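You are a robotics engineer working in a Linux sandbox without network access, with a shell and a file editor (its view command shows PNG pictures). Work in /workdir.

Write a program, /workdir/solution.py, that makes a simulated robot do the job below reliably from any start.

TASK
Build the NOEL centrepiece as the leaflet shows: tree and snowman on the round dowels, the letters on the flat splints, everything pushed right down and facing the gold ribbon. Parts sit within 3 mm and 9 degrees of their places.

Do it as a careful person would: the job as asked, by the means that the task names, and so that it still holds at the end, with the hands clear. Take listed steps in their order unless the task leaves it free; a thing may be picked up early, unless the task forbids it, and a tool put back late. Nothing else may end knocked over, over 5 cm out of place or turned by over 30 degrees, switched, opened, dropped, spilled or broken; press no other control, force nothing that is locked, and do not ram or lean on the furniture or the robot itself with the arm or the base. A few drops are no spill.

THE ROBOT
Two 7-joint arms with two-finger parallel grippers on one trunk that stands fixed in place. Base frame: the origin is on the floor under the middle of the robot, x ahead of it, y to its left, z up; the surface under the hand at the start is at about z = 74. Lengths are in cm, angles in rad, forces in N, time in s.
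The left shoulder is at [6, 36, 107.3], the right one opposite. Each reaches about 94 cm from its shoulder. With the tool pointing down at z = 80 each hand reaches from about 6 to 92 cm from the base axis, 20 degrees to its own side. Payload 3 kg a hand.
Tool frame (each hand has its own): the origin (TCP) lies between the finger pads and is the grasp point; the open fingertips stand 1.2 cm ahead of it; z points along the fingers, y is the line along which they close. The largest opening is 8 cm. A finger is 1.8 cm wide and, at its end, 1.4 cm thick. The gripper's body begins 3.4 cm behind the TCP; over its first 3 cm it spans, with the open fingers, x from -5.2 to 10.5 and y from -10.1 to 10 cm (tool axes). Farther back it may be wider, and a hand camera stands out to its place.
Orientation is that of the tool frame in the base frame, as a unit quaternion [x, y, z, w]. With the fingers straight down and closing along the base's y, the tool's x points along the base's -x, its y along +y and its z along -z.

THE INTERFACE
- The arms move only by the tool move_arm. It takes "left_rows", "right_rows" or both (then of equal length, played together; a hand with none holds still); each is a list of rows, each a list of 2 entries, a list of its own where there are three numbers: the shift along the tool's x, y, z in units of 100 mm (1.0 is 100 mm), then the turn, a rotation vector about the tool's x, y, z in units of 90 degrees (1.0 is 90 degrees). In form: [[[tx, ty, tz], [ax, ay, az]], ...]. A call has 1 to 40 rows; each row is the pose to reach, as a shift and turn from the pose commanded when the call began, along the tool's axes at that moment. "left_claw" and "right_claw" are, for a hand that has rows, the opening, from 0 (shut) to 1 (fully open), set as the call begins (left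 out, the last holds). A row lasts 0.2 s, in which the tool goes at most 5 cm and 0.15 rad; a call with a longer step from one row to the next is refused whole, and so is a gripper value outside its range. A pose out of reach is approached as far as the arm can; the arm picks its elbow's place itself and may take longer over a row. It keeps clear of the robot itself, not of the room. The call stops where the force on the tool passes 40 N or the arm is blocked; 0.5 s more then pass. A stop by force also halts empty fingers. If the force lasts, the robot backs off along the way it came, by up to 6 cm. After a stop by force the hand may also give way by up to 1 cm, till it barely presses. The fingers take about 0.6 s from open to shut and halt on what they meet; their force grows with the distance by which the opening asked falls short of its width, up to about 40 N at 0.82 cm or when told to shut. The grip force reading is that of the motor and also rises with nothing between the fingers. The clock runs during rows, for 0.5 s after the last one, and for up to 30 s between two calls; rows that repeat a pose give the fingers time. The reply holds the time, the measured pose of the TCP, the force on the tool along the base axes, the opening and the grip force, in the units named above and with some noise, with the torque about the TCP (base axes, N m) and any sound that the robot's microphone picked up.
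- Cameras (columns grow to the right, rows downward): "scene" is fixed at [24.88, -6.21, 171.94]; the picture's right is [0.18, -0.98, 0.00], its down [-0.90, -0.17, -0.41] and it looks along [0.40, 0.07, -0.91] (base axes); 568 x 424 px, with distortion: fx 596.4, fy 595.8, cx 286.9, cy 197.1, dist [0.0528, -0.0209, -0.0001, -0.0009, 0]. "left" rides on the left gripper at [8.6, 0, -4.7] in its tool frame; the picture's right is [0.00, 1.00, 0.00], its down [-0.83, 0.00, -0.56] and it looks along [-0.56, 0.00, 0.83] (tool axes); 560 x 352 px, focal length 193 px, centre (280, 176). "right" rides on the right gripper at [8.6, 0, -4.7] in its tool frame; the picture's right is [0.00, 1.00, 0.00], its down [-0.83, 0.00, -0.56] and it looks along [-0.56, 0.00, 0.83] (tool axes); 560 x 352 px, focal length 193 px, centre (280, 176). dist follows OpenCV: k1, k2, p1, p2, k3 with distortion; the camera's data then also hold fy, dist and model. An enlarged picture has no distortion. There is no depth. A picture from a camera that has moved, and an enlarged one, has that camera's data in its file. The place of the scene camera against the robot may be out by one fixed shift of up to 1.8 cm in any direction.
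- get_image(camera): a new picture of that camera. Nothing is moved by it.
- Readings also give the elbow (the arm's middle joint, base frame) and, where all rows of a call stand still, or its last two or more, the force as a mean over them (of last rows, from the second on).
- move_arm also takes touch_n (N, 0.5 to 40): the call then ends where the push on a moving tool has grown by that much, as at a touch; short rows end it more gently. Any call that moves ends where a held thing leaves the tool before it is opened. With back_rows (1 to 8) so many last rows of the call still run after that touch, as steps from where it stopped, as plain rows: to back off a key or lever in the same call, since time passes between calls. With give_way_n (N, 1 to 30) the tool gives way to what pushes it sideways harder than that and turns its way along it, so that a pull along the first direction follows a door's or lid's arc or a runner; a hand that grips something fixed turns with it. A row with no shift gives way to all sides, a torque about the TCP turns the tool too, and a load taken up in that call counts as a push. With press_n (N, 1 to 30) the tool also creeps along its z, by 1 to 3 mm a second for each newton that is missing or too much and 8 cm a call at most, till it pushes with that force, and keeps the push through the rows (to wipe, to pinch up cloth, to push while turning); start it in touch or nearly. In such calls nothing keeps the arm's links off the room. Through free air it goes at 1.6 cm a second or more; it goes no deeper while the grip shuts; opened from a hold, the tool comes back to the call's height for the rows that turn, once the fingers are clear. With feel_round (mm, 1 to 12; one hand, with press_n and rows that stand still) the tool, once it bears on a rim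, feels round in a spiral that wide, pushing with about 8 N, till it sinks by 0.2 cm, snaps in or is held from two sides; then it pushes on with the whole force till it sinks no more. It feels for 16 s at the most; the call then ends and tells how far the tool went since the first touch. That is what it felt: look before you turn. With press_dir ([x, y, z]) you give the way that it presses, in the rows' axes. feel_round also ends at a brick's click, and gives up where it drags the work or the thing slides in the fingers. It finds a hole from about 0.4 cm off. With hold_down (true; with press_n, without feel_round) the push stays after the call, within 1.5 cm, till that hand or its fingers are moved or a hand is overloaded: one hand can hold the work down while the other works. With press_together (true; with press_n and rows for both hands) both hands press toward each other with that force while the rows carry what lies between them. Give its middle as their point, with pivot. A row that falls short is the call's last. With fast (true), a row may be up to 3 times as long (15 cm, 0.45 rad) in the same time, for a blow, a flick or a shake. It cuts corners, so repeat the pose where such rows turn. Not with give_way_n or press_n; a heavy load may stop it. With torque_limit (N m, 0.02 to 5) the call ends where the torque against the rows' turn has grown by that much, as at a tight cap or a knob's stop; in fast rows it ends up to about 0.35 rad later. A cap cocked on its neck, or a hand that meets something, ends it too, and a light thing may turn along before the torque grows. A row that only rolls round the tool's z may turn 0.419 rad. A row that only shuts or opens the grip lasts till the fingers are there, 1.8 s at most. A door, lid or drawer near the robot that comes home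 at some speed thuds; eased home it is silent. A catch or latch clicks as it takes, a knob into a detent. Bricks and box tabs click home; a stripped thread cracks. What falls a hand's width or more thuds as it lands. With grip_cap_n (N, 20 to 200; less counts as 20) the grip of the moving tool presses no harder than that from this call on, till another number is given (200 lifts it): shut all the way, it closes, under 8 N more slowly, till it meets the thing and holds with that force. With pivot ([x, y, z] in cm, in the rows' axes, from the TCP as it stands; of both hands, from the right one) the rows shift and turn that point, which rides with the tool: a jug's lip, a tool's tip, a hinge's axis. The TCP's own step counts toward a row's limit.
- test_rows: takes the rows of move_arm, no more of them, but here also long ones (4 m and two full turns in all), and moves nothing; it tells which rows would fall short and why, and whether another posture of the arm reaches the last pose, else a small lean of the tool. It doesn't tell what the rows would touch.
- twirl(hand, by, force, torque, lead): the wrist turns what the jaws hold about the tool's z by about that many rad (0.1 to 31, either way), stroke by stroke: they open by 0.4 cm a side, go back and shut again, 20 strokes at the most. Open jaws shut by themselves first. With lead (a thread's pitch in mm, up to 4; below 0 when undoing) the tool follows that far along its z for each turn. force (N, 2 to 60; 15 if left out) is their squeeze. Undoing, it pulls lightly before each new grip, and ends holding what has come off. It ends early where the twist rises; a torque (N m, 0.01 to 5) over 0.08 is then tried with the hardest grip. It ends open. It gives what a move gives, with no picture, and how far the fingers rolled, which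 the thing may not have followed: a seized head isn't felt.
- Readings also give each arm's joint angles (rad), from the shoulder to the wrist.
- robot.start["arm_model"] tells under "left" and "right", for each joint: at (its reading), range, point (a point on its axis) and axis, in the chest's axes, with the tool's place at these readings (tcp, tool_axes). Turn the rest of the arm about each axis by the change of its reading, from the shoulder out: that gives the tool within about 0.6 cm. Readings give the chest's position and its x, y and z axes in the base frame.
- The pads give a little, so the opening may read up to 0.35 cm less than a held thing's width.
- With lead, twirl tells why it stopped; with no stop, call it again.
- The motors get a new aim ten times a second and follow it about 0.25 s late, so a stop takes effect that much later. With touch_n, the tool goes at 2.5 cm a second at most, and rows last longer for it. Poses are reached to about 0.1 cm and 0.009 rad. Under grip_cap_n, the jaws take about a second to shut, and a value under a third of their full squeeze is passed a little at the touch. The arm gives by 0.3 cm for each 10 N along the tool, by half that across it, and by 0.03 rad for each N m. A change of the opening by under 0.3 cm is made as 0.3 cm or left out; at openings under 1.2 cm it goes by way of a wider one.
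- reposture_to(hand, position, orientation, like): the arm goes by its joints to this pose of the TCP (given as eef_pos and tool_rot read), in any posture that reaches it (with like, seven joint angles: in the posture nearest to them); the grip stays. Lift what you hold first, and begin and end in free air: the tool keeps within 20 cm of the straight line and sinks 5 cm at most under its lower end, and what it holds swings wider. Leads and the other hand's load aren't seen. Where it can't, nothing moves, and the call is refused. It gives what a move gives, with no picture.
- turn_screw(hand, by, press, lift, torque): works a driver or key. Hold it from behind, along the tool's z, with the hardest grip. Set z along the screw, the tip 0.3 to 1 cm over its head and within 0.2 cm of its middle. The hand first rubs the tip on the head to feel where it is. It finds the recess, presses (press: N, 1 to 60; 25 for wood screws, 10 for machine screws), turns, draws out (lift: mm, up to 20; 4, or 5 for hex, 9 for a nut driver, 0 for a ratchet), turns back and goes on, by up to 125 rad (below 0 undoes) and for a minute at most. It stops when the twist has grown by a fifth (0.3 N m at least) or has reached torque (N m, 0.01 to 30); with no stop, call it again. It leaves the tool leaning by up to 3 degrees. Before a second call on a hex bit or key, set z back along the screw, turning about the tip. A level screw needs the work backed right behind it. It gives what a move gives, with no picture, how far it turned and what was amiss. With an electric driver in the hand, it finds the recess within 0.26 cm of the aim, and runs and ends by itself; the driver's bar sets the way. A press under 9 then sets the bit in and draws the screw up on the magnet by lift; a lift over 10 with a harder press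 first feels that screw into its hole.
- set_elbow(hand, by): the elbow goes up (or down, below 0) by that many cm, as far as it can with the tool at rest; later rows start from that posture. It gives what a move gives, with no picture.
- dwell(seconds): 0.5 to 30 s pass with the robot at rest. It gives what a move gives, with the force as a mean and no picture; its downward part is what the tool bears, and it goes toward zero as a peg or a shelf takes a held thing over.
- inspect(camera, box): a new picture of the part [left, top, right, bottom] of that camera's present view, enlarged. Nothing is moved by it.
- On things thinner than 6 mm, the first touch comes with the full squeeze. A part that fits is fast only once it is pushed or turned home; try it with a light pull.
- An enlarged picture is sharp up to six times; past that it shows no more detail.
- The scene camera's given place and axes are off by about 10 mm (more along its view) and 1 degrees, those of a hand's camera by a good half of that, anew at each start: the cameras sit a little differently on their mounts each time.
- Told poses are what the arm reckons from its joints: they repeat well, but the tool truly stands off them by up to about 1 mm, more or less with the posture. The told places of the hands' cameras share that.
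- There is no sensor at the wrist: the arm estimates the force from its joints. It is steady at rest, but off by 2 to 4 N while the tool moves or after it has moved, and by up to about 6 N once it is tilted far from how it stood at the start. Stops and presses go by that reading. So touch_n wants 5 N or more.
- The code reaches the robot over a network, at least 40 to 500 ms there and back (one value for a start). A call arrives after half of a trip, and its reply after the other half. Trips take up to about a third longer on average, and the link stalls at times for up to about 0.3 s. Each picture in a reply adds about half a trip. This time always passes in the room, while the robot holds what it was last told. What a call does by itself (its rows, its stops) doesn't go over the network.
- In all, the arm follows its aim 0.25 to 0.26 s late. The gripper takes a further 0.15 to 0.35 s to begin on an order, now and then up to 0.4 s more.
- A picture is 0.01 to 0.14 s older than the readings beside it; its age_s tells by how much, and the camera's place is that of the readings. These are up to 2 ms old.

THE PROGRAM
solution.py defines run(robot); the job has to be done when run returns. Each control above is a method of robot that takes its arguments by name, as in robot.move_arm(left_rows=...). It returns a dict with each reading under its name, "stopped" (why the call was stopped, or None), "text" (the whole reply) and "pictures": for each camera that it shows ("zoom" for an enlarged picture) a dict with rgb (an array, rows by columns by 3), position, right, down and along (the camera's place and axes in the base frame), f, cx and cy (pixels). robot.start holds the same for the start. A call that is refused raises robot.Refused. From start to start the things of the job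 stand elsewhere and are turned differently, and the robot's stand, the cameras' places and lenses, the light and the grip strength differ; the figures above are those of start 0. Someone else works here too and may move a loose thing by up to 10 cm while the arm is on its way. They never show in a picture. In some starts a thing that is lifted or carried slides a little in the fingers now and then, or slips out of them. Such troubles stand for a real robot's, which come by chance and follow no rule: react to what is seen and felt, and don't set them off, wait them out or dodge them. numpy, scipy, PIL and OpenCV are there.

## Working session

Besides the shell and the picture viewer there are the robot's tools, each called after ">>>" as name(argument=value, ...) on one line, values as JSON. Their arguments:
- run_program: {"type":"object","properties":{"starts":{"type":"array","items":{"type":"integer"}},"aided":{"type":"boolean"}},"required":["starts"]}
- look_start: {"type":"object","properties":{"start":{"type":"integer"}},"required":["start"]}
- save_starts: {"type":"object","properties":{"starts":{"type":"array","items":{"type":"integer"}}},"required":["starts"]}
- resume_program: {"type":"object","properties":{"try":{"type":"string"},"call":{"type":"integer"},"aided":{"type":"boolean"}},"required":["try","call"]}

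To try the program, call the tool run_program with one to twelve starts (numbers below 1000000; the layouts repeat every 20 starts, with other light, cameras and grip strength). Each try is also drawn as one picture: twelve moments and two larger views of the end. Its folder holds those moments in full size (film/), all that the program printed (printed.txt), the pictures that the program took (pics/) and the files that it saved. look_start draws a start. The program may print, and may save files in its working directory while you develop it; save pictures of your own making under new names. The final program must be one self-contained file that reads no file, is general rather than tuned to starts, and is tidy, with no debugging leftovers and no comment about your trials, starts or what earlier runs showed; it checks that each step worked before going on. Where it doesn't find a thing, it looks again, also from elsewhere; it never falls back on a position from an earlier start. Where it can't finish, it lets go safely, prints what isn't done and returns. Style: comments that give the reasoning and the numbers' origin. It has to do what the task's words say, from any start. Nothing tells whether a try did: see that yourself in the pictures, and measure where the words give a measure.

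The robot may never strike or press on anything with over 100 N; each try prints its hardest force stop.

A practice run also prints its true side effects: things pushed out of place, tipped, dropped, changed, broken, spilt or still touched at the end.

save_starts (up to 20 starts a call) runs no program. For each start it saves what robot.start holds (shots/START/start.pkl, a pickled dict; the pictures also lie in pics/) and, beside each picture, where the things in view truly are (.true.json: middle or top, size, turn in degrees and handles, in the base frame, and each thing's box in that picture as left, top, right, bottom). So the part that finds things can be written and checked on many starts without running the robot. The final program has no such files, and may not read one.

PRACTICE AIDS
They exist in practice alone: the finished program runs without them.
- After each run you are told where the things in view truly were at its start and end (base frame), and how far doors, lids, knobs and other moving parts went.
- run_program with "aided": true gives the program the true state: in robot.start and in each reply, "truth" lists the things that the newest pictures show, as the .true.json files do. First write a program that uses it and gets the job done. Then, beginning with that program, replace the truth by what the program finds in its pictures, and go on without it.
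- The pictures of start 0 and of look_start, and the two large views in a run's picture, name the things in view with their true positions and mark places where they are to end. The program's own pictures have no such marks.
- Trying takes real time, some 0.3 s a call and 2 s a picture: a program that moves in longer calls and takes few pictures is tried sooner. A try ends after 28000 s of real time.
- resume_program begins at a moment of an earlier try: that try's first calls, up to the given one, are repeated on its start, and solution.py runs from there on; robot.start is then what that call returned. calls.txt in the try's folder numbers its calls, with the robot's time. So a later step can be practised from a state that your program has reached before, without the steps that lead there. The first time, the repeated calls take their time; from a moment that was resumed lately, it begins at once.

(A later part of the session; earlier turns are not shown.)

```bash
cd /workdir/dev; cat src/c_view.py src/c_wsearch.py
```

```text
# ---------------------------------------------------------------- pictures


class View:
    """A hand camera's picture with the camera's pose."""

    def __init__(self, data, arm):
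        told = pose(data["position"], np.array([data["right"], data["down"], data["along"]]).T)
        self.tool = squared(told @ inverse(MOUNT))
        self.camera = self.tool @ arm.mount
        self.f, self.middle = data["f"], np.array([data["cx"], data["cy"]])
        self.rgb = data["rgb"]
        self.height, self.width = self.rgb.shape[:2]
        self.opening, self.load, self.gains = arm.width, arm.load, arm.gains
        self.maps = {}  # of one paint at a time, as they are big

    def project(self, points):
        seen = (np.asarray(points) - self.camera[:3, 3]) @ self.camera[:3, :3]
        return self.f * seen[..., :2] / np.maximum(seen[..., 2:], 0.5) + self.middle

    def scale(self, points):
        """Pixels per cm at points."""
        return self.f / np.maximum((points - self.camera[:3, 3]) @ self.camera[:3, 2], 0.5)

    def inside(self, pixels, border=1):
        return ((pixels >= border) & (pixels <= (self.width - 1 - border, self.height - 1 - border))).all(-1)

    def cut(self, pixels, margin):
        """The part of this view round some pixels, and its corner in the whole."""
        low, high = (np.clip(bound, 0, (self.width - 1, self.height - 1)).astype(int)
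                     for bound in (pixels.min(0) - margin, pixels.max(0) + margin))
        part = copy.copy(self)
        part.rgb, part.middle = self.rgb[low[1]:high[1] + 1, low[0]:high[0] + 1], self.middle - low
        part.height, part.width = part.rgb.shape[:2]
        return part, low

    def colours(self, blur):
        """The picture with the plinth's white as (1, 1, 1), blurred by that many pixels."""
        return cv2.GaussianBlur(cv2.transform(np.float32(self.rgb), np.diag(self.gains)), (0, 0), max(blur, 0.7))

    def paint_maps(self, paint):
        """Where the paint shows, and where its edges run for each of eight directions of their
        normals. These are smeared by 3 pixels, about a cell of the search."""
        if paint not in self.maps:
            colours = self.colours(1)
            painted = likeness(colours, list(PAINTS).index(paint))
            dx, dy = (cv2.Sobel(colours, -1, *order, scale=0.25) for order in ((1, 0), (0, 1)))
            xx, xy, yy = (dx * dx).sum(2), (dx * dy).sum(2), (dy * dy).sum(2)
            contrast = np.sqrt(xx + yy) / (colours.max(2) + 0.15)
            strength = contrast / (contrast + 0.06) * (contrast > 0.025) * cv2.dilate(painted, np.ones((5, 5)))
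            direction = np.arctan2(2 * xy, xx - yy)  # twice the normal's angle
            edges = (strength * np.maximum(np.cos(direction - k * np.pi / 4), 0) ** 2 for k in range(8))
            edges = [cv2.blur(cv2.dilate(np.uint8(255 * edge), np.ones((5, 5))), (7, 7)) for edge in edges]
            self.maps = {paint: (np.uint8(255 * painted), np.array(edges))}
        return self.maps[paint]

    def nearest(self, points):
        """Row and column indexes of the pixels that show the points."""
        pixels = (self.project(points) + 0.5).astype(np.int32)
        return np.clip(pixels[..., 1], 0, self.height - 1), np.clip(pixels[..., 0], 0, self.width - 1)


def sample(image, pixels):
    """Bilinear lookup of an array of pixel places."""
    flat = np.asarray(pixels, np.float32).reshape(-1, 2)
    padded = np.pad(flat, ((0, -len(flat) % 1024), (0, 0))).reshape(-1, 1024, 2)
    values = cv2.remap(image, padded, None, cv2.INTER_LINEAR, borderMode=cv2.BORDER_REPLICATE)
    return values.reshape(-1, *image.shape[2:])[:len(flat)].reshape(*pixels.shape[:-1], *image.shape[2:])


def stitch(quarters):
    """One picture from four. Each has its own exposure, so they are evened out at the seams."""
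    def beside(left, right):
        ratio = np.median((right[:, 0].sum(1) + 1) / (left[:, -1].sum(1) + 1)) ** 0.5
        return np.hstack([left * ratio, right / ratio]).astype(np.float32)

    upper, lower = (beside(*pair).swapaxes(0, 1) for pair in np.float32(quarters).reshape(2, 2, *quarters[0].shape))
    whole = beside(upper, lower).swapaxes(0, 1)
    return np.ascontiguousarray(whole.clip(0, 255).round(), np.uint8)


def likeness(colours, paints):
    """From 0 to 1, how well colours fit paints (indexes into PAINTS)."""
    logs = np.log(colours + 0.03)
    traits = np.stack([logs[..., 0] - logs[..., 1], logs[..., 2] - logs[..., 1], colours.max(-1)], -1)
    margin = np.minimum(traits - PAINT_BOXES[paints, 0], PAINT_BOXES[paints, 1] - traits)
    return np.clip(1 + margin / np.float32((0.15, 0.15, 0.1)), 0, 1).prod(-1)


# ---------------------------------------------------------------- fitting a shape to pictures


def outline(shape, placed, view, others=()):
    """The edge samples of a shape that a view shows: their indexes, which are creases, their
    places, pixels and outward normals in the picture. Others are (shape, pose) pairs that may hide it."""
    eye = view.camera[:3, 3]
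    index, crease = shape.visible(apply(np.linalg.inv(placed), eye))
    points = apply(placed, shape.points[index])
    pixels = view.project(points)
    keep = view.inside(pixels, 4)
    middle = apply(placed, shape.middle) - eye
    for other, where in others:
        apart = np.linalg.norm(np.cross(unit(middle), apply(where, other.middle) - eye))
        if apart < shape.radius + other.radius:
            back = inverse(where)
            keep &= ~other.hides(apply(back, eye), apply(back @ placed, shape.lifted[index]))
    index, crease, points, pixels = index[keep], crease[keep], points[keep], pixels[keep]
    along = view.project(points + 0.01 * shape.tangents[index] @ placed[:3, :3].T) - pixels
    normals = along[:, ::-1] * (1, -1) / np.maximum(np.linalg.norm(along, axis=1), 1e-9)[:, None]
    out = view.project(points + 0.01 * shape.outward[index] @ placed[:3, :3].T) - pixels
    return index, crease, points, pixels, normals * np.where(np.sum(out * normals, 1) < 0, -1, 1)[:, None]


def find_edges(view, pixels, normals, paints, crease, reach):
    """For each sample, the offset in pixels to the best edge within reach (pixels) along its
    normal that has the sample's paint on its inner side, and how sure that edge is (0 to 1)."""
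    step = max(reach / 8, 0.75)
    count = max(int(np.ceil(reach / step)), 3)
    lines = pixels[:, None] + normals[:, None] * step * np.arange(-count - 4, count + 5)[:, None]
    aside = (normals[:, ::-1] * (1, -1))[:, None] * 1.5 * step
    part, corner = view.cut(pixels, (count + 9) * step)
    colours = sample(part.colours(0.8 * step), np.stack([lines - aside, lines, lines + aside]) - corner).mean(0)
    fits = likeness(colours, paints[:, None])
    slope = np.linalg.norm(colours[:, 4:-2] - colours[:, 2:-4], axis=2)
    before, peak, after = slope[:, :-2], slope[:, 1:-1], slope[:, 2:]
    inner, outer = np.maximum(fits[:, :-8], fits[:, 2:-6]), fits[:, 8:]
    grain = 2.2 * np.percentile(slope, 25)  # most of each line is plain
    contrast = np.maximum(peak - grain, 0) / (colours[:, 4:-4].max(2) + 0.15)
    sure = np.clip((contrast - 0.005) / 0.035, 0, 1) * inner * ((peak >= before) & (peak > after))
    sure *= np.where(crease[:, None], outer, 1)
    places = np.arange(-count, count + 1)
    merit = sure * np.minimum(contrast, 0.3) ** 0.5 * np.where(crease[:, None], 1, 1 - 0.6 * outer)
    best = np.argmax(merit * np.exp(-(places / count) ** 2), 1)
    before, peak, after, sure = (a[np.arange(len(best)), best] for a in (before, peak, after, sure))
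    fraction = np.clip(0.5 * (after - before) / np.maximum(2 * peak - before - after, 1e-6), -0.5, 0.5)
    return (places[best] + fraction) * step, sure


def squashed(view, factor):
    """Foam in the grip shows scaled along the closing line: that map of space."""
    return view.tool @ np.diag([1, factor, 1, 1]) @ inverse(view.tool)


def fit(shape, guess, views, others=(), reaches=(0.4, 0.25, 0.12, 0.08), spread=(1, 1, 1, 0.5, 0.5, 0.5),
        axes=np.eye(3), pivot=None, squash=(1, 1e-4), slack=0.06):
    """Moves a shape from a guessed pose until its edges lie on those in the views, searching
    within each of the reaches (cm) in turn. The guess is trusted to the spread: shifts of the pivot
    along, and turns about, the axes. Squash is the guess and spread of a held part's scaling.
    Each view may be out of place by the slack, as the arm's error changes with its posture.
    Returns the pose, the share of the edges that were found (0 to 1), and their length in cm."""
    pivot = shape.middle if pivot is None else pivot
    spread = np.r_[spread, squash[1], [slack] * 3 * len(views)]
    basis = linalg.block_diag(axes, axes, np.eye(len(spread) - 6)) * spread
    total, placed = np.zeros(len(spread)), guess  # the total is in spreads
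    for reach in (*reaches, None):
        rows, misses, weights, found, seen = [], [], [], 0, 0
        centre, changes = apply(placed, pivot), basis @ total
        for view, column in zip(views, itertools.count(7, 3)):
            warp = pose(changes[column:column + 3]) @ squashed(view, squash[0] + changes[6])
            index, crease, points, pixels, normals = outline(shape, warp @ placed, view, [*others, *in_the_way(view, shape)])
            if len(index) < 4:
                continue
            scale = view.scale(points)
            offsets, sure = find_edges(view, pixels, normals, shape.paints[index], crease,
                                       (reach or 0.08) * np.median(scale))
            # The direction in space in which a sample has to move to cross its edge fastest.
            across = np.c_[normals, -np.sum(normals * (pixels - view.middle), 1) / view.f] @ view.camera[:3, :3].T
            pulled, closing, plain = across @ warp[:3, :3], view.tool[:3, 1], apply(placed, shape.points[index])
            rows.append(np.zeros((len(index), len(spread))))
            rows[-1][:, :6] = np.c_[pulled, np.cross(plain - centre, pulled)]
            rows[-1][:, 6] = (across @ closing) * ((plain - view.tool[:3, 3]) @ closing)
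            rows[-1][:, column:column + 3] = across
            misses.append(offsets / scale)
            lengths = shape.lengths[index] * np.where(crease, 0.5, 1)
            # An edge is good to 0.2 mm and half a pixel; each cm of it counts as one measurement.
            noise = np.hypot(0.02, 0.5 / scale)
            weights.append(np.c_[sure * lengths / noise ** 2, np.hypot(1.5 * noise, 0.3 * (reach or 0))])
            found += np.sum(sure * lengths * np.exp(-(misses[-1] / noise / 2.2) ** 2))
            seen += lengths.sum()
        if not rows:
            return guess, 0, 0
        if reach is None:
            return squared(placed), found / seen, seen
        rows, misses, (weights, widths) = np.vstack(rows) @ basis, np.concatenate(misses), np.vstack(weights).T
        step = np.zeros(len(spread))
        for widening in (3, 2, 1.3, 1, 1):
            robust = weights / (1 + ((misses - rows @ step) / (widening * widths)) ** 2) ** 2
            step = np.linalg.solve(rows.T * robust @ rows + np.eye(len(step)), rows.T * robust @ misses - total)
        total += step
        change = basis @ step
        placed = pose(centre + change[:3], turn(change[3:6])) @ pose(-centre) @ placed
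# ---------------------------------------------------------------- searching for a shape


def best_views(views, point, count=5):
    """The views that show a point largest."""
    return sorted((v for v in views if v.inside(v.project(point), 15) and v.scale(point) < v.f / 6),
                  key=lambda v: -v.scale(point))[:count]


def turns_about_z(axes, count, span=2 * np.pi):
    return [turn(EZ * span * k / count) @ axes for k in range(count)]


def painted_cells(paint, cells, views, cell):
    """Those ground cells near which most views agree that something of this paint stands."""
    standing = np.zeros(len(cells), bool)
    for height in (0.3, 1.0, 2.0):
        points, votes, seeing = cells + EZ * height, 0, 0
        for view in views:
            sees = view.inside(view.project(points))
            votes = votes + sees * view.paint_maps(paint)[0][view.nearest(points)] / 255
            seeing = seeing + sees
        standing |= (votes > 0.55 * seeing) & (votes > 1.2)
    near = KDTree(cells[standing]).query(cells, distance_upper_bound=5 * cell)[0] if standing.any() else np.inf
    return cells[np.isfinite(near) & np.ones(len(cells), bool)]


def search(shape, stances, cells, views, count=6, tile=6.0):
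    """The poses, among the stances (axes) set down on the cells, whose outlines lie best on
    edges of the shape's paint. Within a tile the outline is taken to be the same."""
    found = []
    tiles = np.unique(cells[:, :2] // tile, axis=0, return_inverse=True)[1].ravel()
    for group in (cells[tiles == k] for k in np.unique(tiles)):
        centre = group.mean(0)
        chosen = best_views(views, centre + EZ)
        for axes in stances if len(chosen) > 1 else ():
            middle = axes @ shape.middle
            placed = pose(centre - (*middle[:2], (shape.corners @ axes[2]).min()), axes)
            body = apply(placed, 0.8 * shape.skin[::max(len(shape.skin) // 12, 1)] + 0.2 * shape.middle)
            scores = []
            for view in chosen:
                index, _, points, _, normals = outline(shape, placed, view)
                keep = np.flatnonzero(shape.paints[index] == list(PAINTS).index(shape.paint))
                if len(keep) > 10:
                    keep = keep[np.linspace(0, len(keep) - 1, 48).astype(int)]
                    painted, edges = view.paint_maps(shape.paint)
                    directions = np.round(np.arctan2(normals[keep, 1], normals[keep, 0]) * 8 / np.pi).astype(int) % 8
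                    shifts = (group - centre)[:, None]
                    scores.append(edges[(directions, *view.nearest(points[keep] + shifts))].mean(1)
                                  * (0.3 + painted[view.nearest(body + shifts)].mean(1) / 255))
            if len(scores) > 1:
                score = np.sum(scores, 0) / (len(scores) + 0.3)
                found.append((score.max(), shifted(placed, group[score.argmax()] - centre)))
    kept = []
    for _, placed in sorted(found, key=lambda entry: -entry[0]):
        if all(np.linalg.norm(apply(placed, shape.middle) - apply(other, shape.middle)) > 0.8
               or gap(placed, other)[1] > 0.7 for other in kept):
            kept.append(placed)
            if len(kept) == count:
                break
    return kept


def turn_ball(shape, placed, views, others=()):
    """A ball's outline says nothing of its turn: this is the turn that puts its bore, beads and
    nose on spots of their paints."""
    ball = shape.pieces[0].middle
    spots = [(paint, middle, 0.35) for paint, middle, *_ in shape.marks]
    spots += [("orange", piece.middle, -0.2) for piece in shape.pieces[1:]]
    heights = np.linspace(1, -1, 300)
    ups = np.c_[np.sqrt(1 - heights ** 2) * np.cos(2.4 * np.arange(300)),
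                np.sqrt(1 - heights ** 2) * np.sin(2.4 * np.arange(300)), heights]  # an even spiral
    choices = np.array([turn(swing(EZ, up)) for up in ups])[:, None] @ np.array(turns_about_z(np.eye(3), 48))
    choices = choices.reshape(-1, 3, 3)
    centre, score = apply(placed, ball), 0.3 * (choices[:, 2, 2] > 0.999)  # most often it stands
    for view in views:
        scale, eye = view.scale(centre), view.camera[:3, 3]
        front = centre + shape.pieces[0].radius * unit(eye - centre)
        if any(other.hides(apply(inverse(where), eye), apply(inverse(where), front[None]))[0] for other, where in others):
            continue
        view = view.cut(view.project(centre[None]), 5 * scale)[0]
        fine, coarse = view.colours(0.05 * scale), view.colours(0.4 * scale)
        contrast = np.clip(np.linalg.norm(fine - coarse, axis=2) / (coarse.max(2) + 0.1) / 0.3 - 0.2, 0, 1)
        contrast *= fine.min(2) < coarse.min(2)
        for paint, middle, facing in spots:
            shown = cv2.GaussianBlur(likeness(fine, list(PAINTS).index(paint)) * contrast, (0, 0), 0.15 * scale)
            arms = choices @ (middle - ball)
            sees = arms @ unit(eye - centre) > facing * np.linalg.norm(middle - ball)
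            score = score + sees * (np.minimum(2 * shown[view.nearest(centre + arms)], 1) - 0.15)
    return pose(centre, choices[score.argmax()]) @ pose(-ball)
```

```bash
cd /workdir/dev; cat src/c_xplinth.py src/d_arm.py src/d_hand.py
```

```text
# ---------------------------------------------------------------- the plinth and the cameras' mounts

# The plinth's frame lies in the middle of its top, x away from the gold ribbon, y to the left.
PLINTH_SIZE = (12.4, 25.6, 2.8)
PLINTH_TOP = 77.7  # a first guess: the table's 74, the board's 0.9 and the plinth's 2.8
HOLES = np.array([[2.5, 7.19, 0], [2.5, -7.19, 0],
                  [-3.69, 10.65, 0], [-3.69, 2.56, 0], [-3.69, -3.45, 0], [-3.69, -9.09, 0]])
BORES = HOLES - (0, 0, 0.12)  # a hole turns dark under its chamfer
BOARD_TOP, TABLE_TOP = -2.8, -3.7
PLINTH = Shape([("white", box((-6.2, -12.8, BOARD_TOP), (6.2, 12.8, 0)))], spacing=0.5)
# The board, with the brackets that hold the plinth's corners.
BOARD = Shape([("dark", box((-12, -38, TABLE_TOP - 3), (18, 38, BOARD_TOP)))]
              + [("wood", box((4.0 * s, 10.2 * t, BOARD_TOP), (7.2 * s, 13.8 * t, BOARD_TOP + 0.95)))
                 for s in (-1, 1) for t in (-1, 1)], spacing=1)


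def guess_plinth(views):
    """The bright rectangle of the plinth's size that has darker ground on all four sides."""
    cell, best = 0.4, (0, None)
    steps = np.arange(-45, 45, cell)
    grid = np.stack([*np.meshgrid(steps, steps, indexing="ij"), np.zeros((len(steps),) * 2)], -1)
    nx, ny, band = round(PLINTH_SIZE[0] / cell), round(PLINTH_SIZE[1] / cell), 4
    logs = [np.log(v.rgb.min(2).astype(np.float32) + 10) for v in views]
    for yaw in np.radians(np.arange(-88, 90, 4)):
        frame = pose((52, 0, PLINTH_TOP), turn(EZ * yaw))
        score = 0
        for view, image in zip(views, logs):
            pixels = view.project(apply(frame, grid))
            flat = sample(image, pixels)
            across, along = cv2.blur(flat, (ny - band, band)), cv2.blur(flat, (band, nx - band))
            # The strips outside lie 4 cm out, past the plinth's own white flanks.
            sides = [np.roll(strips, s * (n // 2 - band), axis) - np.roll(strips, s * (n // 2 + 2 * band), axis)
                     for strips, n, axis in ((across, nx, 0), (along, ny, 1)) for s in (1, -1)]
            even = np.sqrt(np.maximum(cv2.blur(flat ** 2, (ny - band, nx - band))
                                      - cv2.blur(flat, (ny - band, nx - band)) ** 2, 0))
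            score = score + np.maximum(np.min(sides, 0) + 0.5 * np.mean(sides, 0) - 3 * even, 0) * view.inside(pixels)
        i, j = np.unravel_index(np.argmax(score), score.shape)
        if score[i, j] > best[0]:
            best = score[i, j], pose(apply(frame, grid[i, j]), frame[:3, :3])
    return best[1]


def dark_spots(view, plinth):
    """The middles of the small dark spots on bright ground."""
    grey = view.rgb.astype(np.float32).mean(2)
    scale = view.scale(plinth[:3, 3])
    size = int(1.3 * scale) | 1
    ground = cv2.morphologyEx(cv2.GaussianBlur(grey, (0, 0), 1), cv2.MORPH_CLOSE, np.ones((size, size), np.uint8))
    ratio = grey / np.maximum(ground, 1)
    labels, _ = ndimage.label(ratio < 0.62)
    weight = np.clip((0.72 - ratio) / 0.2, 0, 1)
    spots = []
    for index, box in enumerate(ndimage.find_objects(labels), 1):
        wide = tuple(slice(max(s.start - 2, 0), s.stop + 2) for s in box)
        spot = labels[wide] == index
        if 0.04 < spot.sum() / scale ** 2 < 1.2:
            row, column = ndimage.center_of_mass(weight[wide] * ndimage.binary_dilation(spot, iterations=2))
            spots.append((column + wide[1].start, row + wide[0].start))
    return np.array(spots).reshape(-1, 2)


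def hole_near(view, mouth):
    """The point, level with a hole's supposed mouth, where the view shows a hole within 4 mm of it; or None."""
    bore, eye = mouth + BORES[0] - HOLES[0], view.camera[:3, 3]
    for spot in dark_spots(view, pose(mouth)):
        ray = view.camera[:3, :3] @ (*(spot - view.middle) / view.f, 1)
        off = eye + ray * (bore - eye)[2] / ray[2] - bore
        if np.linalg.norm(off) < 0.4:
            return mouth + off
    return None


def match_holes(view, plinth):
    """The pixels of the plinth's holes (NaN where none is seen) and how well they fit: the dark
    spots that match the pattern best when it is slid by up to 4 cm, turned and scaled a little."""
    spots, scale = dark_spots(view, plinth) @ (1, 1j), view.scale(plinth[:3, 3])
    expected = view.project(apply(plinth, BORES)) @ (1, 1j)
    near = [spots[abs(spots - e) < 4 * scale] for e in expected]
    best = 3.0, np.full(len(BORES), complex(np.nan, np.nan))
    for i, j in itertools.combinations(range(len(BORES)), 2):
        for a, b in itertools.product(near[i], near[j]):
            factor = (b - a) / (expected[j] - expected[i])
            if abs(factor - 1) < 0.2:
                distance = abs((a + factor * (expected - expected[i]))[:, None] - spots) / scale
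                fit = np.clip(1 - (distance.min(1) / 0.8) ** 2, 0, 1)
                if fit.sum() > best[0]:
                    best = fit.sum(), np.where(fit > 0, spots[distance.argmin(1)], complex(np.nan, np.nan))
    return np.c_[best[1].real, best[1].imag], best[0]


def calibrate(views, pixels, plinth):
    """The camera's true mount and the plinth's pose that best explain the holes in all views.
    Returns them with the typical miss in cm."""
    def unpack(x):
        return MOUNT @ pose(x[:3], turn(x[3:6])), pose(plinth[:3, 3] + x[6:9], turn(x[9:]) @ plinth[:3, :3])

    def misses(x):
        mount, frame = unpack(x)
        found = []
        for view, seen in zip(views, pixels):
            view.camera = view.tool @ mount
            found.append((view.project(apply(frame, BORES)) - seen) / view.scale(frame[:3, 3]))
        found = np.concatenate(found).ravel()
        return found[np.isfinite(found)]

    def residuals(x):
        # Spreads: 0.2 mm for a hole; the mount's stated error of 6 mm and 0.6 degrees; a level top.
        frame = unpack(x)[1]
        return np.r_[misses(x) / 0.02, x[:3] / (0.5, 0.5, 1.0), x[3:6] / 0.012, frame[:2, 2] / 0.003]

    x = least_squares(residuals, np.zeros(12), x_scale=[1, 1, 1, 0.05, 0.05, 0.05] * 2).x
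    x = least_squares(residuals, x, loss="soft_l1", x_scale=[1, 1, 1, 0.05, 0.05, 0.05] * 2).x
    return (*unpack(x), np.percentile(np.abs(misses(x)), 75))


def white_gains(views, plinth):
    """The factors that turn the plinth's top into (1, 1, 1), whatever the light and the camera."""
    points = apply(plinth, [(x, y, 0) for x in np.linspace(-2.5, 5, 6) for y in (-11, -9.5, -5, -3, -1, 1, 3, 5, 9.5, 11)])
    colours = np.vstack([sample(np.float32(view.rgb), view.project(points))[view.inside(view.project(points))]
                         for view in views])
    unclipped = colours[colours.max(1) < 250]
    colours = unclipped if len(unclipped) > 20 else colours
    return 1 / (np.median(colours / colours.mean(1)[:, None], 0) * np.median(colours.mean(1)))
# ---------------------------------------------------------------- the arms

DOWN = np.diag([-1.0, 1.0, -1.0])  # fingers straight down, closing along the base's y
# A hand camera in its tool frame, from the robot's data. Columns: right, down, along.
MOUNT = pose((8.58, 0, -4.63), np.array([[0, 1, 0], [-0.8268, 0, -0.5625], [-0.5625, 0, 0.8268]]).T)
CAMERA_F, CAMERA_SIZE = 193.4, (560, 352)
FULL_OPENING, MOST_ROWS = 8.0, 40
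UNTWISTED = [0, -0.8, 0, 2.65, 0, 1.3, 0]  # joint angles with the hand pointing down near the shoulder

Load = namedtuple("Load", "part grip pose")  # what a hand holds, how, and its pose in the tool frame


class Mishap(Exception):
    """A step did not go as planned."""


def tool_pose(place, yaw=0.0, lean=(0, 0, 0)):
    """The tool pointing down, turned by yaw about the vertical, then leaned by a rotation vector."""
    return pose(place, turn(lean) @ turn(EZ * yaw) @ DOWN)


def yaw_and_lean(tool):
    lean = swing(-EZ, tool[:3, 2])
    flat = turn(-lean) @ tool[:3, :3] @ DOWN
    return np.arctan2(flat[1, 0], flat[0, 0]), lean


class Arm:
    """One arm with its camera. Rows are relative to the commanded pose, which no reading
    gives, so that pose is tracked here as the aim."""

    def __init__(self, robot, name, both):
        self.robot, self.name, self.both = robot, name, both
        self.side = 1 if name == "left" else -1
        self.shoulder = np.array([6.0, 36.0 * self.side, 107.3])
        self.mount, self.gains = MOUNT, np.ones(3)  # the camera's true mount and white, once calibrated
        self.trim = np.eye(4)  # from the TCP's reading to the TCP that goes with the camera's told place
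        self.load = None
        self.read(robot.start)
        self.aim = self.measured

    def read(self, reply):
        axes = Rotation.from_quat(reply[self.name + "_tool_rot"]).as_matrix()
        self.measured = pose(reply[self.name + "_eef_pos"], axes) @ self.trim
        self.joints = np.array(reply[self.name + "_joint angles"])
        self.force = np.array(reply[self.name + "_contact_force"])
        self.width, self.squeeze = reply[self.name + "_gripper_width"], reply[self.name + "_grasp_force"]

    def wrist_yaw(self, tool):
        """The tool's yaw, unwrapped to what the last joint can reach, and the margin to that
        joint's stops. The joint reads about the yaw less the bearing from the shoulder, and
        runs from -3.65 to 2.08 rad (mirrored in the two arms)."""
        away = tool[:3, 3] - self.shoulder
        middle = np.arctan2(away[1], away[0]) - self.side * 0.785
        off = wrap(yaw_and_lean(tool)[0] - middle)
        return middle + off, 2.86 - abs(off)

    def stretch(self, tool):
        """How far the wrist is from the shoulder. By the arm's model it lies 21 cm behind the TCP
        and 8.8 cm off the tool's axis, on the arm's side."""
        away = apply(tool, EZ * -21) - self.shoulder
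        return np.hypot(away @ tool[:3, 2], np.linalg.norm(np.cross(away, tool[:3, 2])) - 8.8)

    def strain(self, tool):
        """A cost for leaning the tool and for nearing a joint's stop. The elbow is straight at a stretch
        of 72 cm and shut at 21; there the arm swings into a posture that reaches less."""
        margin, lean, stretch = self.wrist_yaw(tool)[1], np.arccos(np.clip(-tool[2, 2], -1, 1)), self.stretch(tool)
        if margin < 0.1 or lean > 1.1 or not 23 < stretch < 70:
            return np.inf
        return (2 * max(0.5 - margin, 0) - 0.02 * margin + 0.1 * max(stretch - 60, 28 - stretch, 0) + 0.01 * stretch
                + 1.5 * lean ** 2)

    def between(self, start, goals, step=4.0, turn_step=0.13):
        """Poses on straight lines from start through the goals, turning the way round that the wrist allows."""
        poses = []
        for a, b in zip([start, *goals], goals):
            ends = np.array([(*p[:3, 3], self.wrist_yaw(p)[0], *yaw_and_lean(p)[1]) for p in (a, b)])
            change = ends[1] - ends[0]
            angle = abs(change[3]) + np.linalg.norm(change[4:])
            count = int(np.ceil(max(np.linalg.norm(change[:3]) / step, angle / turn_step, 1e-6)))
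            poses += [tool_pose(v[:3], v[3], v[4:]) for v in np.linspace(*ends, count + 1)[1:]]
        return poses

    def rows(self, poses):
        rows, turned = [], np.zeros(3)
        for step in (self.trim @ inverse(self.aim) @ p @ inverse(self.trim) for p in poses):
            # Past half a turn, the rotation vector has to run on rather than flip.
            short = rotvec_of(step)
            turned = min((short, short - 2 * np.pi * unit(short)), key=lambda v: np.linalg.norm(v - turned))
            rows.append([list(step[:3, 3] / 10), list(turned / (np.pi / 2))])
        return {self.name + "_rows": rows}

    def reaches(self, *goals):
        """Whether the arm can follow straight lines through the goals."""
        if min(map(self.stretch, self.between(self.aim, goals, 3, 0.3))) < min(22.5, self.stretch(self.aim)):
            return False
        try:
            return "fall short" not in self.robot.test_rows(**self.rows(self.between(self.aim, goals, 20, 0.7)))["text"]
        except self.robot.Refused:
            return False

    def twisted(self):
        """Where the upper arm passes the vertical, the joints at its two ends may wind up against each other."""
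        return abs(self.joints[2]) > 0.8

    def untwist(self, goal):
        """Goes to a pose in free air by the joints, with the elbow up."""
        told = goal @ inverse(self.trim)
        try:
            reply = self.robot.reposture_to(hand=self.name, position=list(told[:3, 3]), like=UNTWISTED,
                                            orientation=list(Rotation.from_matrix(told[:3, :3]).as_quat()))
        except self.robot.Refused:
            return
        for arm in self.both:
            arm.read(reply)
            arm.aim = arm.measured

    def play(self, poses, **options):
        """One call through the poses. Returns why it stopped, or None."""
        try:
            reply = self.robot.move_arm(**self.rows(poses), **options)
        except self.robot.Refused as refusal:
            raise Mishap(f"a move was refused ({refusal})")
        for arm in self.both:
            arm.read(reply)
            # After a stop, and at rest in free air, the commanded pose is the measured one.
            if reply["stopped"] or gap(poses[0], poses[-1])[0] > 2 and "touch_n" not in options:
                arm.aim = arm.measured
            elif arm is self:
                arm.aim = poses[-1]
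        distance, angle = gap(poses[-1], self.measured)
        return reply["stopped"] or ("the arm fell short" if distance > 1 or angle > 0.05 else None)

    def attempt(self, *goals, step=4.0, opening=None, **options):
        """Moves along straight lines through the goals. Returns why it stopped, or None."""
        if opening is not None:
            options[self.name + "_claw"] = float(opening / FULL_OPENING)
        poses = [*self.between(self.aim, goals, step), goals[-1]]  # the repeat lets it settle
        alarms = 0
        while poses:
            why = self.play(poses[:MOST_ROWS], **options)
            if not why:
                poses = poses[MOST_ROWS:]
            elif "left the tool" in why and alarms < 3 and (not self.load or self.holds()):
                # Foam that settles in the jaws is reported as lost, too: go on from here.
                nearest = np.argmin([np.dot(gap(self.aim, p), (1, 10)) for p in poses[:MOST_ROWS]])
                poses, alarms = self.between(self.aim, [*poses[nearest + 1:], poses[-1]], step), alarms + 1
            else:
                return why
        return None

    def move(self, *goals, **options):
        why = self.attempt(*goals, **options)
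        if why:
            raise Mishap(why)

    def wait(self):
        self.read(self.robot.dwell(seconds=0.5))

    def claw(self, opening, cap=200, rest=2):
        """Sets the fingers, which start up to 0.75 s late and take up to 1 s. Returns whether they
        came to rest for that many half seconds: on foam they overshoot and may hunt."""
        self.play([self.aim] * 4, **{self.name + "_claw": float(opening / FULL_OPENING)}, grip_cap_n=cap)
        widths = [self.width]
        for _ in range(3 * rest):
            self.wait()
            widths.append(self.width)
            if len(widths) > rest and np.ptp(widths[-rest - 1:]) < 0.08:
                return True
        return False

    def close(self, opening):
        """Closes to an opening, or shut with the least force. Returns whether the grip will last:
        fingers that rest wider than asked start to hunt later on, and lose what they hold."""
        if not opening:
            return self.claw(0, cap=20)
        return self.claw(opening, rest=5) and -0.3 < self.width - opening < 0.05

    def holds(self):
        """Whether the fingers press on something. Empty, they read under 0.3 N unless they are shut."""
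        for _ in range(3):
            if self.squeeze > 0.6 and self.width > 0.08:
                return True
            self.wait()
        return False

    def view(self, reply, camera):
        """The view in a reply. Hand and eye have to agree, so the readings are trimmed to it."""
        view = View(reply["pictures"][camera], self)
        change = inverse(self.measured) @ view.tool
        self.trim, self.aim, self.measured = squared(self.trim @ change), squared(self.aim @ change), view.tool
        return view

    def picture(self, points=None):
        """A picture, enlarged to the given points if there are any."""
        if points is None:
            return self.view(self.robot.get_image(camera=self.name), self.name)
        seen = apply(inverse(self.measured @ self.mount), points)
        size = np.array(CAMERA_SIZE, float)
        pixels = np.clip(CAMERA_F * seen[:, :2] / np.maximum(seen[:, 2:], 1) + size / 2, 0, size)
        low, high = pixels.min(0), pixels.max(0)
        half = size / 2 * np.clip(((high - low) / size).max(), 1 / 6, 1)  # sharp up to six times
        middle = np.clip((low + high) / 2, half, size - half)
        window = [int(round(v)) for v in (*(middle - half), *(middle + half))]
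        return self.view(self.robot.inspect(camera=self.name, box=window), "zoom")

    def panorama(self):
        """The camera's whole view at twice the size, from its four quarters."""
        width, height = CAMERA_SIZE[0] // 2, CAMERA_SIZE[1] // 2
        quarters = [self.robot.inspect(camera=self.name, box=[x, y, x + width, y + height])["pictures"]["zoom"]
                    for y in (0, height) for x in (0, width)]
        return View({**quarters[0], "rgb": stitch([quarter["rgb"] for quarter in quarters])}, self)
# ---------------------------------------------------------------- room for the hand

# One finger in the tool frame, its pad's face on y = 0: the tip, then the shank that flares out behind.
FINGER = Shape([("white", box((-0.92, -0.03, -0.9), (0.92, 1.48, 1.2))),
                ("white", np.vstack([box((-0.95, 0.6, -0.9), (0.95, 1.48, -0.89)),
                                     box((-1.1, 1.6, -3.6), (1.1, 2.8, -2.3))]))], spacing=0.15)
PAD_MIDDLE = 0.3  # ahead of the TCP
# The rest of the hand as it shows in the other hand's camera, grown by 2 mm: the palm's front and
# back, the box beside it, the camera's stalk, the camera and the wrist.
HAND_SKIN = np.vstack([Convex(corners).skin(spacing) for corners, spacing in (
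    (box((-2.5, -10.4, -6), (2.5, 10.4, -3.2)), 0.5), (box((-3.2, -10.4, -11), (3.2, 10.4, -5.8)), 0.7),
    (box((-5.4, -1.8, -8.2), (-2.5, 1.8, -4.4)), 0.5), (box((2, -0.9, -9.2), (8, 0.9, -4.8)), 0.5),
    (box((7.1, -2, -8.2), (11.5, 2, -3.4)), 0.5), (lathe([(5.7, -10.8), (7, -28)], 16), 1.0))])


def in_the_way(view, shape):
    """What the hand puts between its camera and a shape: its fingers and what they hold."""
    things = [(FINGER, pose(EY * side * view.opening / 2, turn(EZ * np.pi * (side < 0)))) for side in (1, -1)]
    if view.load and view.load.part.shape is not shape:
        things.append((view.load.part.shape, view.load.pose))
    return [(thing, view.tool @ where) for thing, where in things]


def hand_points(*openings):
    """Points all over the hand, with the fingers at each of the openings."""
    return np.vstack([HAND_SKIN] + [(FINGER.skin + EY * opening / 2) * (1, side, 1)
                                    for side in (1, -1) for opening in openings])


class Relief:
    """How high things stand over each cell of the table. The hand always comes and leaves straight
    down and up, so what is clear of this relief is clear on the way, too."""
    CELL, CORNER, SIZE = 0.125, np.array([10.0, -70.0]), np.array([880, 1120])

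    def __init__(self, things, floor):
        heights = np.full(self.SIZE, floor, np.float32)
        for shape, placed in things:
            for piece in shape.pieces:
                corners = self.cells(apply(placed, piece.corners))
                window = tuple(map(slice, corners.min(0), corners.max(0) + 1))
                places = np.moveaxis(np.mgrid[window], 0, -1) * self.CELL + self.CORNER - placed[:2, 3]
                normals = piece.normals @ placed[:3, :3].T
                slopes = np.where(np.abs(normals[:, 2]) < 1e-6, 1e-6, normals[:, 2])
                levels = placed[2, 3] - (places @ normals[:, :2].T + piece.offsets) / slopes
                top, bottom = levels[..., slopes > 0].min(-1), levels[..., slopes < 0].max(-1)
                heights[window] = np.maximum(heights[window], np.where(top > bottom, top, floor))
        self.grown = {0: heights}

    def cells(self, points):
        return np.clip(np.rint((points[..., :2] - self.CORNER) / self.CELL).astype(int), 0, self.SIZE - 1)

    def heights(self, points, berth=0):
        """The height of the highest thing within a berth of each point, seen from above."""
        if berth not in self.grown:
            size = 2 * round(berth / self.CELL) + 1
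            self.grown[berth] = cv2.dilate(self.grown[0], cv2.getStructuringElement(cv2.MORPH_ELLIPSE, (size, size)))
        return self.grown[berth][tuple(self.cells(points).T)]

    def rise(self, points, berth):
        """How far points have to be raised to be clear by a berth; below 0 if they are clear."""
        return (self.heights(points, berth) - points[:, 2]).max()
```

```bash
cd /workdir/dev; cat src/e_bench.py src/f_plan.py
```

```text
# ---------------------------------------------------------------- what is on the table

UPRIGHT = [np.eye(3)]
LEANING = UPRIGHT + turns_about_z(turn(EX * 0.42), 8)  # a flat part may lie across the board's edge
ANY_BEARING = np.arange(24) * np.pi / 12
ACROSS, ALONG = (np.pi / 2, -np.pi / 2), (0, np.pi)  # closing on a part's front and back, or on its sides
PITCHES = np.radians((0, 12, -12, 24, -24, 36, -36, 48, -48, 58, -58))
HOLE_DEPTH = 2.1

Grip = namedtuple("Grip", "tool width shut cost")  # the tool's pose in the part's frame


def grips(point, bearings, width, squash=None, cost=0.0, facing=0.0):
    """Ways to close across a width with the pads' middle at a point of a part. Foam is squashed
    by so much; without a squash the jaws shut with their least force. Facing is the cost of
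    a camera that can't see the part's front."""
    found = []
    for bearing, pitch in itertools.product(bearings, PITCHES):
        axes = turn(EZ * bearing) @ turn(EY * pitch) @ DOWN
        found.append(Grip(pose(point - PAD_MIDDLE * axes[:, 2], axes), width, width - squash if squash else 0,
                          cost + facing * (1 - np.cos(bearing)) / 2))
    return found


class Thing:
    """Something to be found in the pictures. Its pose is None as long as that is unknown."""

    def __init__(self, name, shape, stances):
        self.name, self.shape, self.stances = name, shape, stances
        self.pose = self.last_place = None

    def place(self):
        """Where its middle is, or was last."""
        return self.last_place if self.pose is None else apply(self.pose, self.shape.middle)

    def lose(self):
        self.last_place, self.pose = self.place(), None


class Part(Thing):
    """A piece of the kit. Its seat is in the plinth's frame, on a peg or in a hole. It fits in
    that many turns (symmetry), and may be let go that far over its seat to slide down (slide)."""

    def __init__(self, name, shape, stances, symmetry, holds, seat, peg=None, slide=0.0, foam=True):
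        super().__init__(name, shape, stances)
        self.symmetry, self.grips, self.seat = symmetry, holds, np.asarray(seat, float)
        self.peg, self.slide, self.foam = peg, slide, foam
        self.height = shape.corners[:, 2].max()
        # How far it travels from its first touch of the peg or the hole to its seat.
        self.depth = peg.seat[2] + peg.height - self.seat[2] if peg else HOLE_DEPTH
        self.done = self.moved = False
        self.origin = None  # where it was last picked up

    def turns(self, placed):
        """The poses that look the same as this one."""
        return [pose(placed[:3, 3], placed[:3, :3] @ axes) for axes in turns_about_z(np.eye(3), self.symmetry)]


def tier(name, shape, level, dowel):
    # The pads have to reach the rim, which is only 0.7 high. A deep squash squeezes big round
    # parts out sideways, so these get about 3 N. The palm meets the dowel before the lower tiers
    # are down: once they are 1.5 cm on, they slide the rest.
    width = 2 * shape.corners[:, 0].max()
    squash = 0.85 if width > 3 else None
    holds = grips(EZ * 1.2, ANY_BEARING, width, squash) + grips(EZ * 1.45, ANY_BEARING, width, squash, 0.5)
    return Part(name, shape, LEANING, 24, holds, HOLES[0] + EZ * level, dowel, slide=7.3 - level)


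def letter(name, shape, symmetry, splint, tops, side):
    """A letter is held on its faces near one of its tops, or on its sides: (middle, height, width)."""
    holds = [grip for u in tops for z in (5.3, 5.8) for grip in grips((0, -u, z), ACROSS, 2.0, 0.25, 0.2 * abs(u) + z - 5.3)]
    holds += grips((0, -side[0], side[1]), ALONG, side[2], 1.1 if side[2] > 3 else 0.22, 0.6)
    stances = turns_about_z(np.eye(3), 30 // symmetry, 2 * np.pi / symmetry)
    return Part(name, shape, stances, symmetry, holds, splint.seat + EZ * HOLE_DEPTH, splint)


def kit():
    """The parts in the leaflet's order. Among the splints and the letters that is free: the palm
    has no room beside the snowman, so the splint and the letter there are held by their sides,
    which needs an empty rack for the one and no neighbour for the other."""
    dowels = [Part(f"the {name}'s dowel", DOWEL, [], 24, grips(EZ * 8.8, ANY_BEARING, 0.6),
                   hole - EZ * HOLE_DEPTH, slide=0.5, foam=False) for name, hole in zip(("tree", "snowman"), HOLES)]
    splint_holds = grips(EZ * 3.0, ACROSS, 0.3) + grips(EZ * 3.0, ALONG, 0.8, cost=0.8)
    n, o, e, l = (Part(f"the {name}'s splint", SPLINT, [], 2, splint_holds, hole - EZ * HOLE_DEPTH, slide=0.6, foam=False)
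                  for name, hole in zip("NOEL", HOLES[2:]))
    tiers = [tier(f"the {size} tier", shape, 2 * k, dowels[0])
             for k, (size, shape) in enumerate(zip(("largest", "large", "small", "smallest"), TIERS))]
    star_holds = [grip for y, z in ((0, 3.2), (0, 3.7), (0.7, 3.4), (-0.7, 3.4))
                  for grip in grips((0, y, z), ACROSS, 1.0, cost=abs(y) + z - 3.2)]
    clear_of_nose = [bearing for bearing in ANY_BEARING if abs(np.sin(bearing)) < 0.72]
    return [*dowels, *tiers,
            Part("the star", STAR, turns_about_z(np.eye(3), 12, np.pi), 2, star_holds,
                 HOLES[0] + EZ * 8, dowels[0], foam=False),
            Part("the body", BODY, UPRIGHT, 1, grips(EZ * 2.25, ANY_BEARING, 5.0, 1.0, facing=0.8),
                 HOLES[1], dowels[1], slide=4.0),
            Part("the head", HEAD, UPRIGHT, 1, grips(EZ * 1.75, clear_of_nose, 3.9, 1.0, facing=0.8),
                 HOLES[1] + EZ * 4.5, dowels[1], slide=0.5),
            Part("the hat", HAT, LEANING, 24, grips(EZ * 1.4, ANY_BEARING, 2.22) + grips(EZ * 1.7, ANY_BEARING, 2.22, cost=0.3),
                 HOLES[1] + EZ * 8, dowels[1]),
            o, n, e, l,
            letter("the N", LETTER_N, 1, n, (0, 3.6), (1.8, 5.0, 5.1)),
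            letter("the L", LETTER_L, 1, l, (-1.4,), (-1.4, 5.2, 1.6)),
            letter("the O", LETTER_O, 2, o, (0, -0.8, 0.8), (0, 4.0, 5.1)),
            letter("the E", LETTER_E, 1, e, (0, -1.35, 1.35), (0, 5.3, 4.5))]


def overlap(a, b):
    """Whether two (shape, pose) pairs claim the same room."""
    (one, here), (other, there) = a, b
    if np.linalg.norm(apply(here, one.middle) - apply(there, other.middle)) > one.radius + other.radius:
        return False
    return other.holds(apply(inverse(there) @ here, one.core)) or one.holds(apply(inverse(here) @ there, other.core))


class Bench:
    """Where everything stands, as last seen."""
    CELL = 0.3
    SURE = 0.45  # a shape is there if this share of its edges shows; chance gives up to about a third

    def __init__(self, plinth):
        self.frame = pose(plinth[:3, 3], turn(EZ * yaw_of(plinth)))
        self.parts = kit()
        self.leaflet = Thing("the leaflet", LEAFLET, [turn(EZ * yaw) for yaw in np.radians(np.arange(-21, 22, 1.5))])
        stances = turns_about_z(np.eye(3), 18, np.pi)
        # Each rack with what it holds and where.
        self.racks = [(Thing("the dowels' rack", DOWEL_RACK, stances), DOWEL, (1.92, -1.92)),
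                      (Thing("the splints' rack", SPLINT_RACK, stances), SPLINT, (-3.9, -1.3, 1.3, 3.9))]
        self.things = [self.leaflet, *(rack for rack, _, _ in self.racks), *self.parts]

    def solids(self, *but):
        """The shape and pose of all that is known."""
        return [(BOARD, self.frame), (PLINTH, self.frame)] + [
            (thing.shape, thing.pose) for thing in self.things if thing.pose is not None and thing not in but]

    def relief(self, *but):
        return Relief(self.solids(*but), self.frame[2, 3] + TABLE_TOP)

    def cells(self, low, high, cell):
        """Points on the table, the board and the plinth, in a rectangle of the plinth's frame."""
        grid = np.mgrid[low[0]:high[0]:cell, low[1]:high[1]:cell].reshape(2, -1).T
        off_board, off_plinth = np.max(np.abs(grid - (3, 0)) - (15, 38), 1), np.max(np.abs(grid) - (6.2, 12.8), 1)
        levels = ((TABLE_TOP, off_board > -1), (BOARD_TOP, (off_board < 1) & (off_plinth > 0)), (0, off_plinth < 1))
        return apply(self.frame, np.vstack([np.insert(grid[where], 2, z, 1) for z, where in levels]))

    def seat(self, part):
        return self.frame @ pose(part.seat)

    def loose_near(self, part, distance):
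        """The parts near one that stand free on the table."""
        return [other for other in self.parts if other.stances and not other.done and other is not part
                and other.pose is not None and np.linalg.norm(other.place() - part.place()) < distance]

    def threaded(self, part):
        """Whether a part is on its peg or in its hole."""
        x, y, z = apply(inverse(self.frame), part.pose[:3, 3]) - part.seat
        return np.hypot(x, y) < 0.7 and -0.5 < z < part.depth - 0.2 and tilt_of(part.pose) < 0.35

    def fit(self, thing, guess, views, **options):
        return fit(thing.shape, guess, views, self.solids(thing, self.leaflet)[1:], **options)

    def candidates(self, thing, cells, views):
        """Scored poses for a thing that clash with nothing known."""
        found = []
        for guess in search(thing.shape, thing.stances, cells, views):
            chosen = best_views(views, apply(guess, thing.shape.middle))
            placed, score, seen = self.fit(thing, guess, chosen, spread=(0.5, 0.5, 0.5, 0.2, 0.2, 0.2))
            if (score > self.SURE and seen > 3 * thing.shape.radius
                    and not any(overlap((thing.shape, placed), solid) for solid in self.solids())):
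                found.append((score, thing, placed))
        return found

    def find_leaflet(self, views):
        cells = self.cells((24, -20), (44, 20), 0.5)
        fits = [fit(LEAFLET, guess, views, reaches=(1, 0.6, 0.3, 0.2), spread=(1, 1, 0.1, 0.005, 0.005, 0.05))
                for guess in search(LEAFLET, self.leaflet.stances, cells, views, tile=40)]
        placed, score, _ = max(fits, key=lambda entry: entry[1], default=(None, 0, 0))
        if score > self.SURE:
            self.leaflet.pose = placed

    def find_in_racks(self, views):
        for rack, shape, places in self.racks:
            sticks = [part for part in self.parts if part.shape is shape]
            for stick, y in zip(sticks, places if rack.pose is not None else ()):
                if stick.pose is None and stick.last_place is None:
                    guess = rack.pose @ pose((0, y, 0))
                    placed, score, _ = self.fit(stick, guess, best_views(views, apply(guess, shape.middle)),
                                                spread=(0.1, 0.1, 0.1, 0.04, 0.04, 0.05), pivot=np.zeros(3))
                    if score > 0.8 * self.SURE:  # wood shows poorly against its rack
                        stick.pose = placed

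    def find_on_seats(self, views):
        """A part that was lost sight of may be on its seat after all."""
        for part in self.parts:
            if part.pose is None and part.last_place is not None and (not part.peg or part.peg.done):
                chosen = best_views(views, apply(self.seat(part), part.shape.middle))
                fits = [self.fit(part, shifted(self.seat(part), EZ * z), chosen, spread=(0.2, 0.2, 0.3, 0.05, 0.05, 0.15))
                        for z in np.arange(0, part.depth, 0.5)]
                placed, score, seen = max(fits, key=lambda entry: entry[1])
                if score > 1.3 * self.SURE and seen > 3 * part.shape.radius:
                    part.pose = self.refined(part, placed, chosen)

    def find(self, views):
        """Looks for all that is missing. A small letter or tier also fits on a bigger one, so things of
        one paint are shared out among their candidates together."""
        if self.leaflet.pose is None:
            self.find_leaflet(views)
        self.find_on_seats(views)
        missing = [thing for thing in self.things[1:] if thing.pose is None and thing.stances]
        ground = self.cells((-18, -50), (32, 50), self.CELL)
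        for paint in dict.fromkeys(thing.shape.paint for thing in missing):
            cells = painted_cells(paint, ground, views, self.CELL)
            options = [self.candidates(thing, cells, views) for thing in missing if thing.shape.paint == paint]
            shares = ([entry for entry in share if entry] for share in itertools.product(*([*o, None] for o in options)))
            for share in sorted(shares, key=lambda share: -sum(entry[0] for entry in share)):
                if not any(overlap((a.shape, here), (b.shape, there))
                           for (_, a, here), (_, b, there) in itertools.combinations(share, 2)):
                    for _, thing, placed in share:
                        thing.pose = placed
                    break
        for thing in (thing for thing in missing if thing.pose is not None):
            thing.pose = self.settled(thing, self.refined(thing, thing.pose, best_views(views, thing.place())))
        self.find_in_racks(views)

    def refined(self, thing, placed, views):
        """A pose that is nearly right, fitted closely. A ball may be turned any way."""
        guesses = [placed]
        if thing.shape.paint == "white":
            guesses.append(turn_ball(thing.shape, placed, views, self.solids(thing)))
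        fits = [self.fit(thing, guess, views, reaches=(0.25, 0.15, 0.1), spread=(0.2, 0.2, 0.2, 0.1, 0.1, 0.1), slack=0.03)
                for guess in guesses]
        return max(fits, key=lambda entry: entry[1] * entry[2])[0]

    @staticmethod
    def settled(thing, placed):
        """A thing that seems to lean by under 7 degrees stands upright."""
        if tilt_of(placed) > 0.12:
            return placed
        return pose(apply(placed, thing.shape.middle), turn(EZ * yaw_of(placed))) @ pose(-thing.shape.middle)

    def refit(self, thing, views, close=True):
        """Fits a thing where it last stood. Returns whether it is there; one that is hidden is taken to be."""
        placed, score, seen = self.fit(thing, thing.pose, views, spread=(0.3, 0.3, 0.07, 0.03, 0.03, 0.1), slack=0.02)
        if seen > 2 * thing.shape.radius:
            if score < 0.75 * self.SURE:
                thing.lose()
            elif close or gap(placed, thing.pose)[0] > 0.3:
                thing.pose = placed
        return thing.pose is not None

    def faults(self, part, placed):
        """What is wrong with a part's pose, by the task's 3 mm and 9 degrees less what a fit may be out."""
        off = apply(inverse(self.frame), apply(placed, part.shape.middle)) - part.seat - part.shape.middle
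        turned = min(abs(wrap(yaw_of(p) - yaw_of(self.frame))) for p in part.turns(placed)) if part.symmetry < 3 else 0
        return [text for text, wrong in (("not pushed down", abs(off[2]) > 0.3), ("off its place", np.hypot(*off[:2]) > 0.45),
                                         ("turned", turned > 0.11), ("leaning", tilt_of(placed) > 0.14)) if wrong]
# ---------------------------------------------------------------- choosing a grip

# Start and goal are the part's poses. The hand opens to `opening`, and lets go `rise` over the goal.
Plan = namedtuple("Plan", "cost arm part grip opening start goal rise")
TOUCH, GAP = 0.25, 0.18  # the hand keeps at least this far from things: sideways, and over them
LET_GO = 0.3  # how far each finger opens past a part to let it go


def crowding(relief, points):
    """A cost for coming close to things."""
    return sum(cost for berth, cost in ((0.5, 1.0), (0.75, 0.4), (1.25, 0.2)) if relief.rise(points, berth) > 0)


class Planner:
    """Weighs the ways to take one part from one pose to another."""

    def __init__(self, bench, arms, part, *without):
        self.bench, self.arms, self.part = bench, arms, part
        self.around = bench.relief(part, *without)
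        self.hands, self.releases = {}, {}

    def hand(self, tool, *openings):
        if openings not in self.hands:
            self.hands[openings] = hand_points(*openings)
        return apply(tool, self.hands[openings])

    def grasps(self, start):
        """(cost, grip, opening) for each grip that has room with the part at a pose."""
        itself = Relief([(self.part.shape, start)], 0)
        for grip in self.part.grips:
            options = []
            for room, cost in ((0.7, 0), (0.4, 0.5)):
                opening = min(grip.width + 2 * room, FULL_OPENING)
                points = self.hand(start @ grip.tool, opening)
                closed = self.hand(start @ grip.tool, grip.width)
                if max(self.around.rise(points, TOUCH), self.around.rise(closed, 0), itself.rise(points, 0)) < -GAP:
                    options.append((grip.cost + cost + crowding(self.around, points), grip, opening))
            if options:
                yield min(options, key=lambda option: option[0])

    def release(self, tool, grip, slide):
        """The cost of letting go with the tool at a pose, how far it has to stay above it, and each arm's strain."""
        key = (np.round(tool, 2) + 0.0).tobytes(), grip.width, slide
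        if key not in self.releases:
            points = self.hand(tool, grip.width, grip.width + 2 * LET_GO)
            rise = max(self.around.rise(points, TOUCH) + GAP, 0)
            cost = 0.1 * rise + crowding(self.around, points + EZ * (rise + GAP)) if rise <= slide else np.inf
            self.releases[key] = cost, rise, [arm.strain(shifted(tool, EZ * rise)) for arm in self.arms]
        return self.releases[key]

    def plans(self, start, goals, slide=0.0):
        """The ways from a pose to any of the goals, the best first."""
        found = []
        for cost, grip, opening in self.grasps(start):
            for k, arm in enumerate(self.arms):
                taking = cost + arm.strain(start @ grip.tool)
                for goal in goals if taking < np.inf else ():
                    leaving, rise, strains = self.release(goal @ grip.tool, grip, slide)
                    if leaving + strains[k] < np.inf:
                        found.append(Plan(taking + leaving + strains[k], arm, self.part, grip, opening, start, goal, rise))
        return sorted(found, key=lambda plan: plan.cost)

    def to_seat(self, start):
        return self.plans(start, self.part.turns(self.bench.seat(self.part)), self.part.slide)

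    def free_spots(self, count=4):
        """Points on the board with the most room round them, near ones first, 5 cm apart or more."""
        bench = self.bench
        cells = apply(bench.frame, np.mgrid[-8:15:1.0, -34:35:1.0, BOARD_TOP:0:9].reshape(3, -1).T)
        vacant = np.uint8(self.around.grown[0] < cells[0, 2] + 0.1)
        room = cv2.distanceTransform(vacant, cv2.DIST_L2, 5)[tuple(self.around.cells(cells).T)] * Relief.CELL
        merit = np.minimum(room, 7) - 0.1 * np.linalg.norm(cells - self.part.place(), axis=1)
        spots = []
        for k in np.argsort(-merit):
            if room[k] > 4 and len(spots) < count and all(np.linalg.norm(cells[k] - spot) >= 5 for spot in spots):
                spots.append(cells[k])
        return spots

    def stood_on(self, spot):
        """The part standing on a spot, in eight turns."""
        return [pose(spot - axes @ (self.part.shape.middle * (1, 1, 0)), axes) for axes in turns_about_z(np.eye(3), 8)]
```

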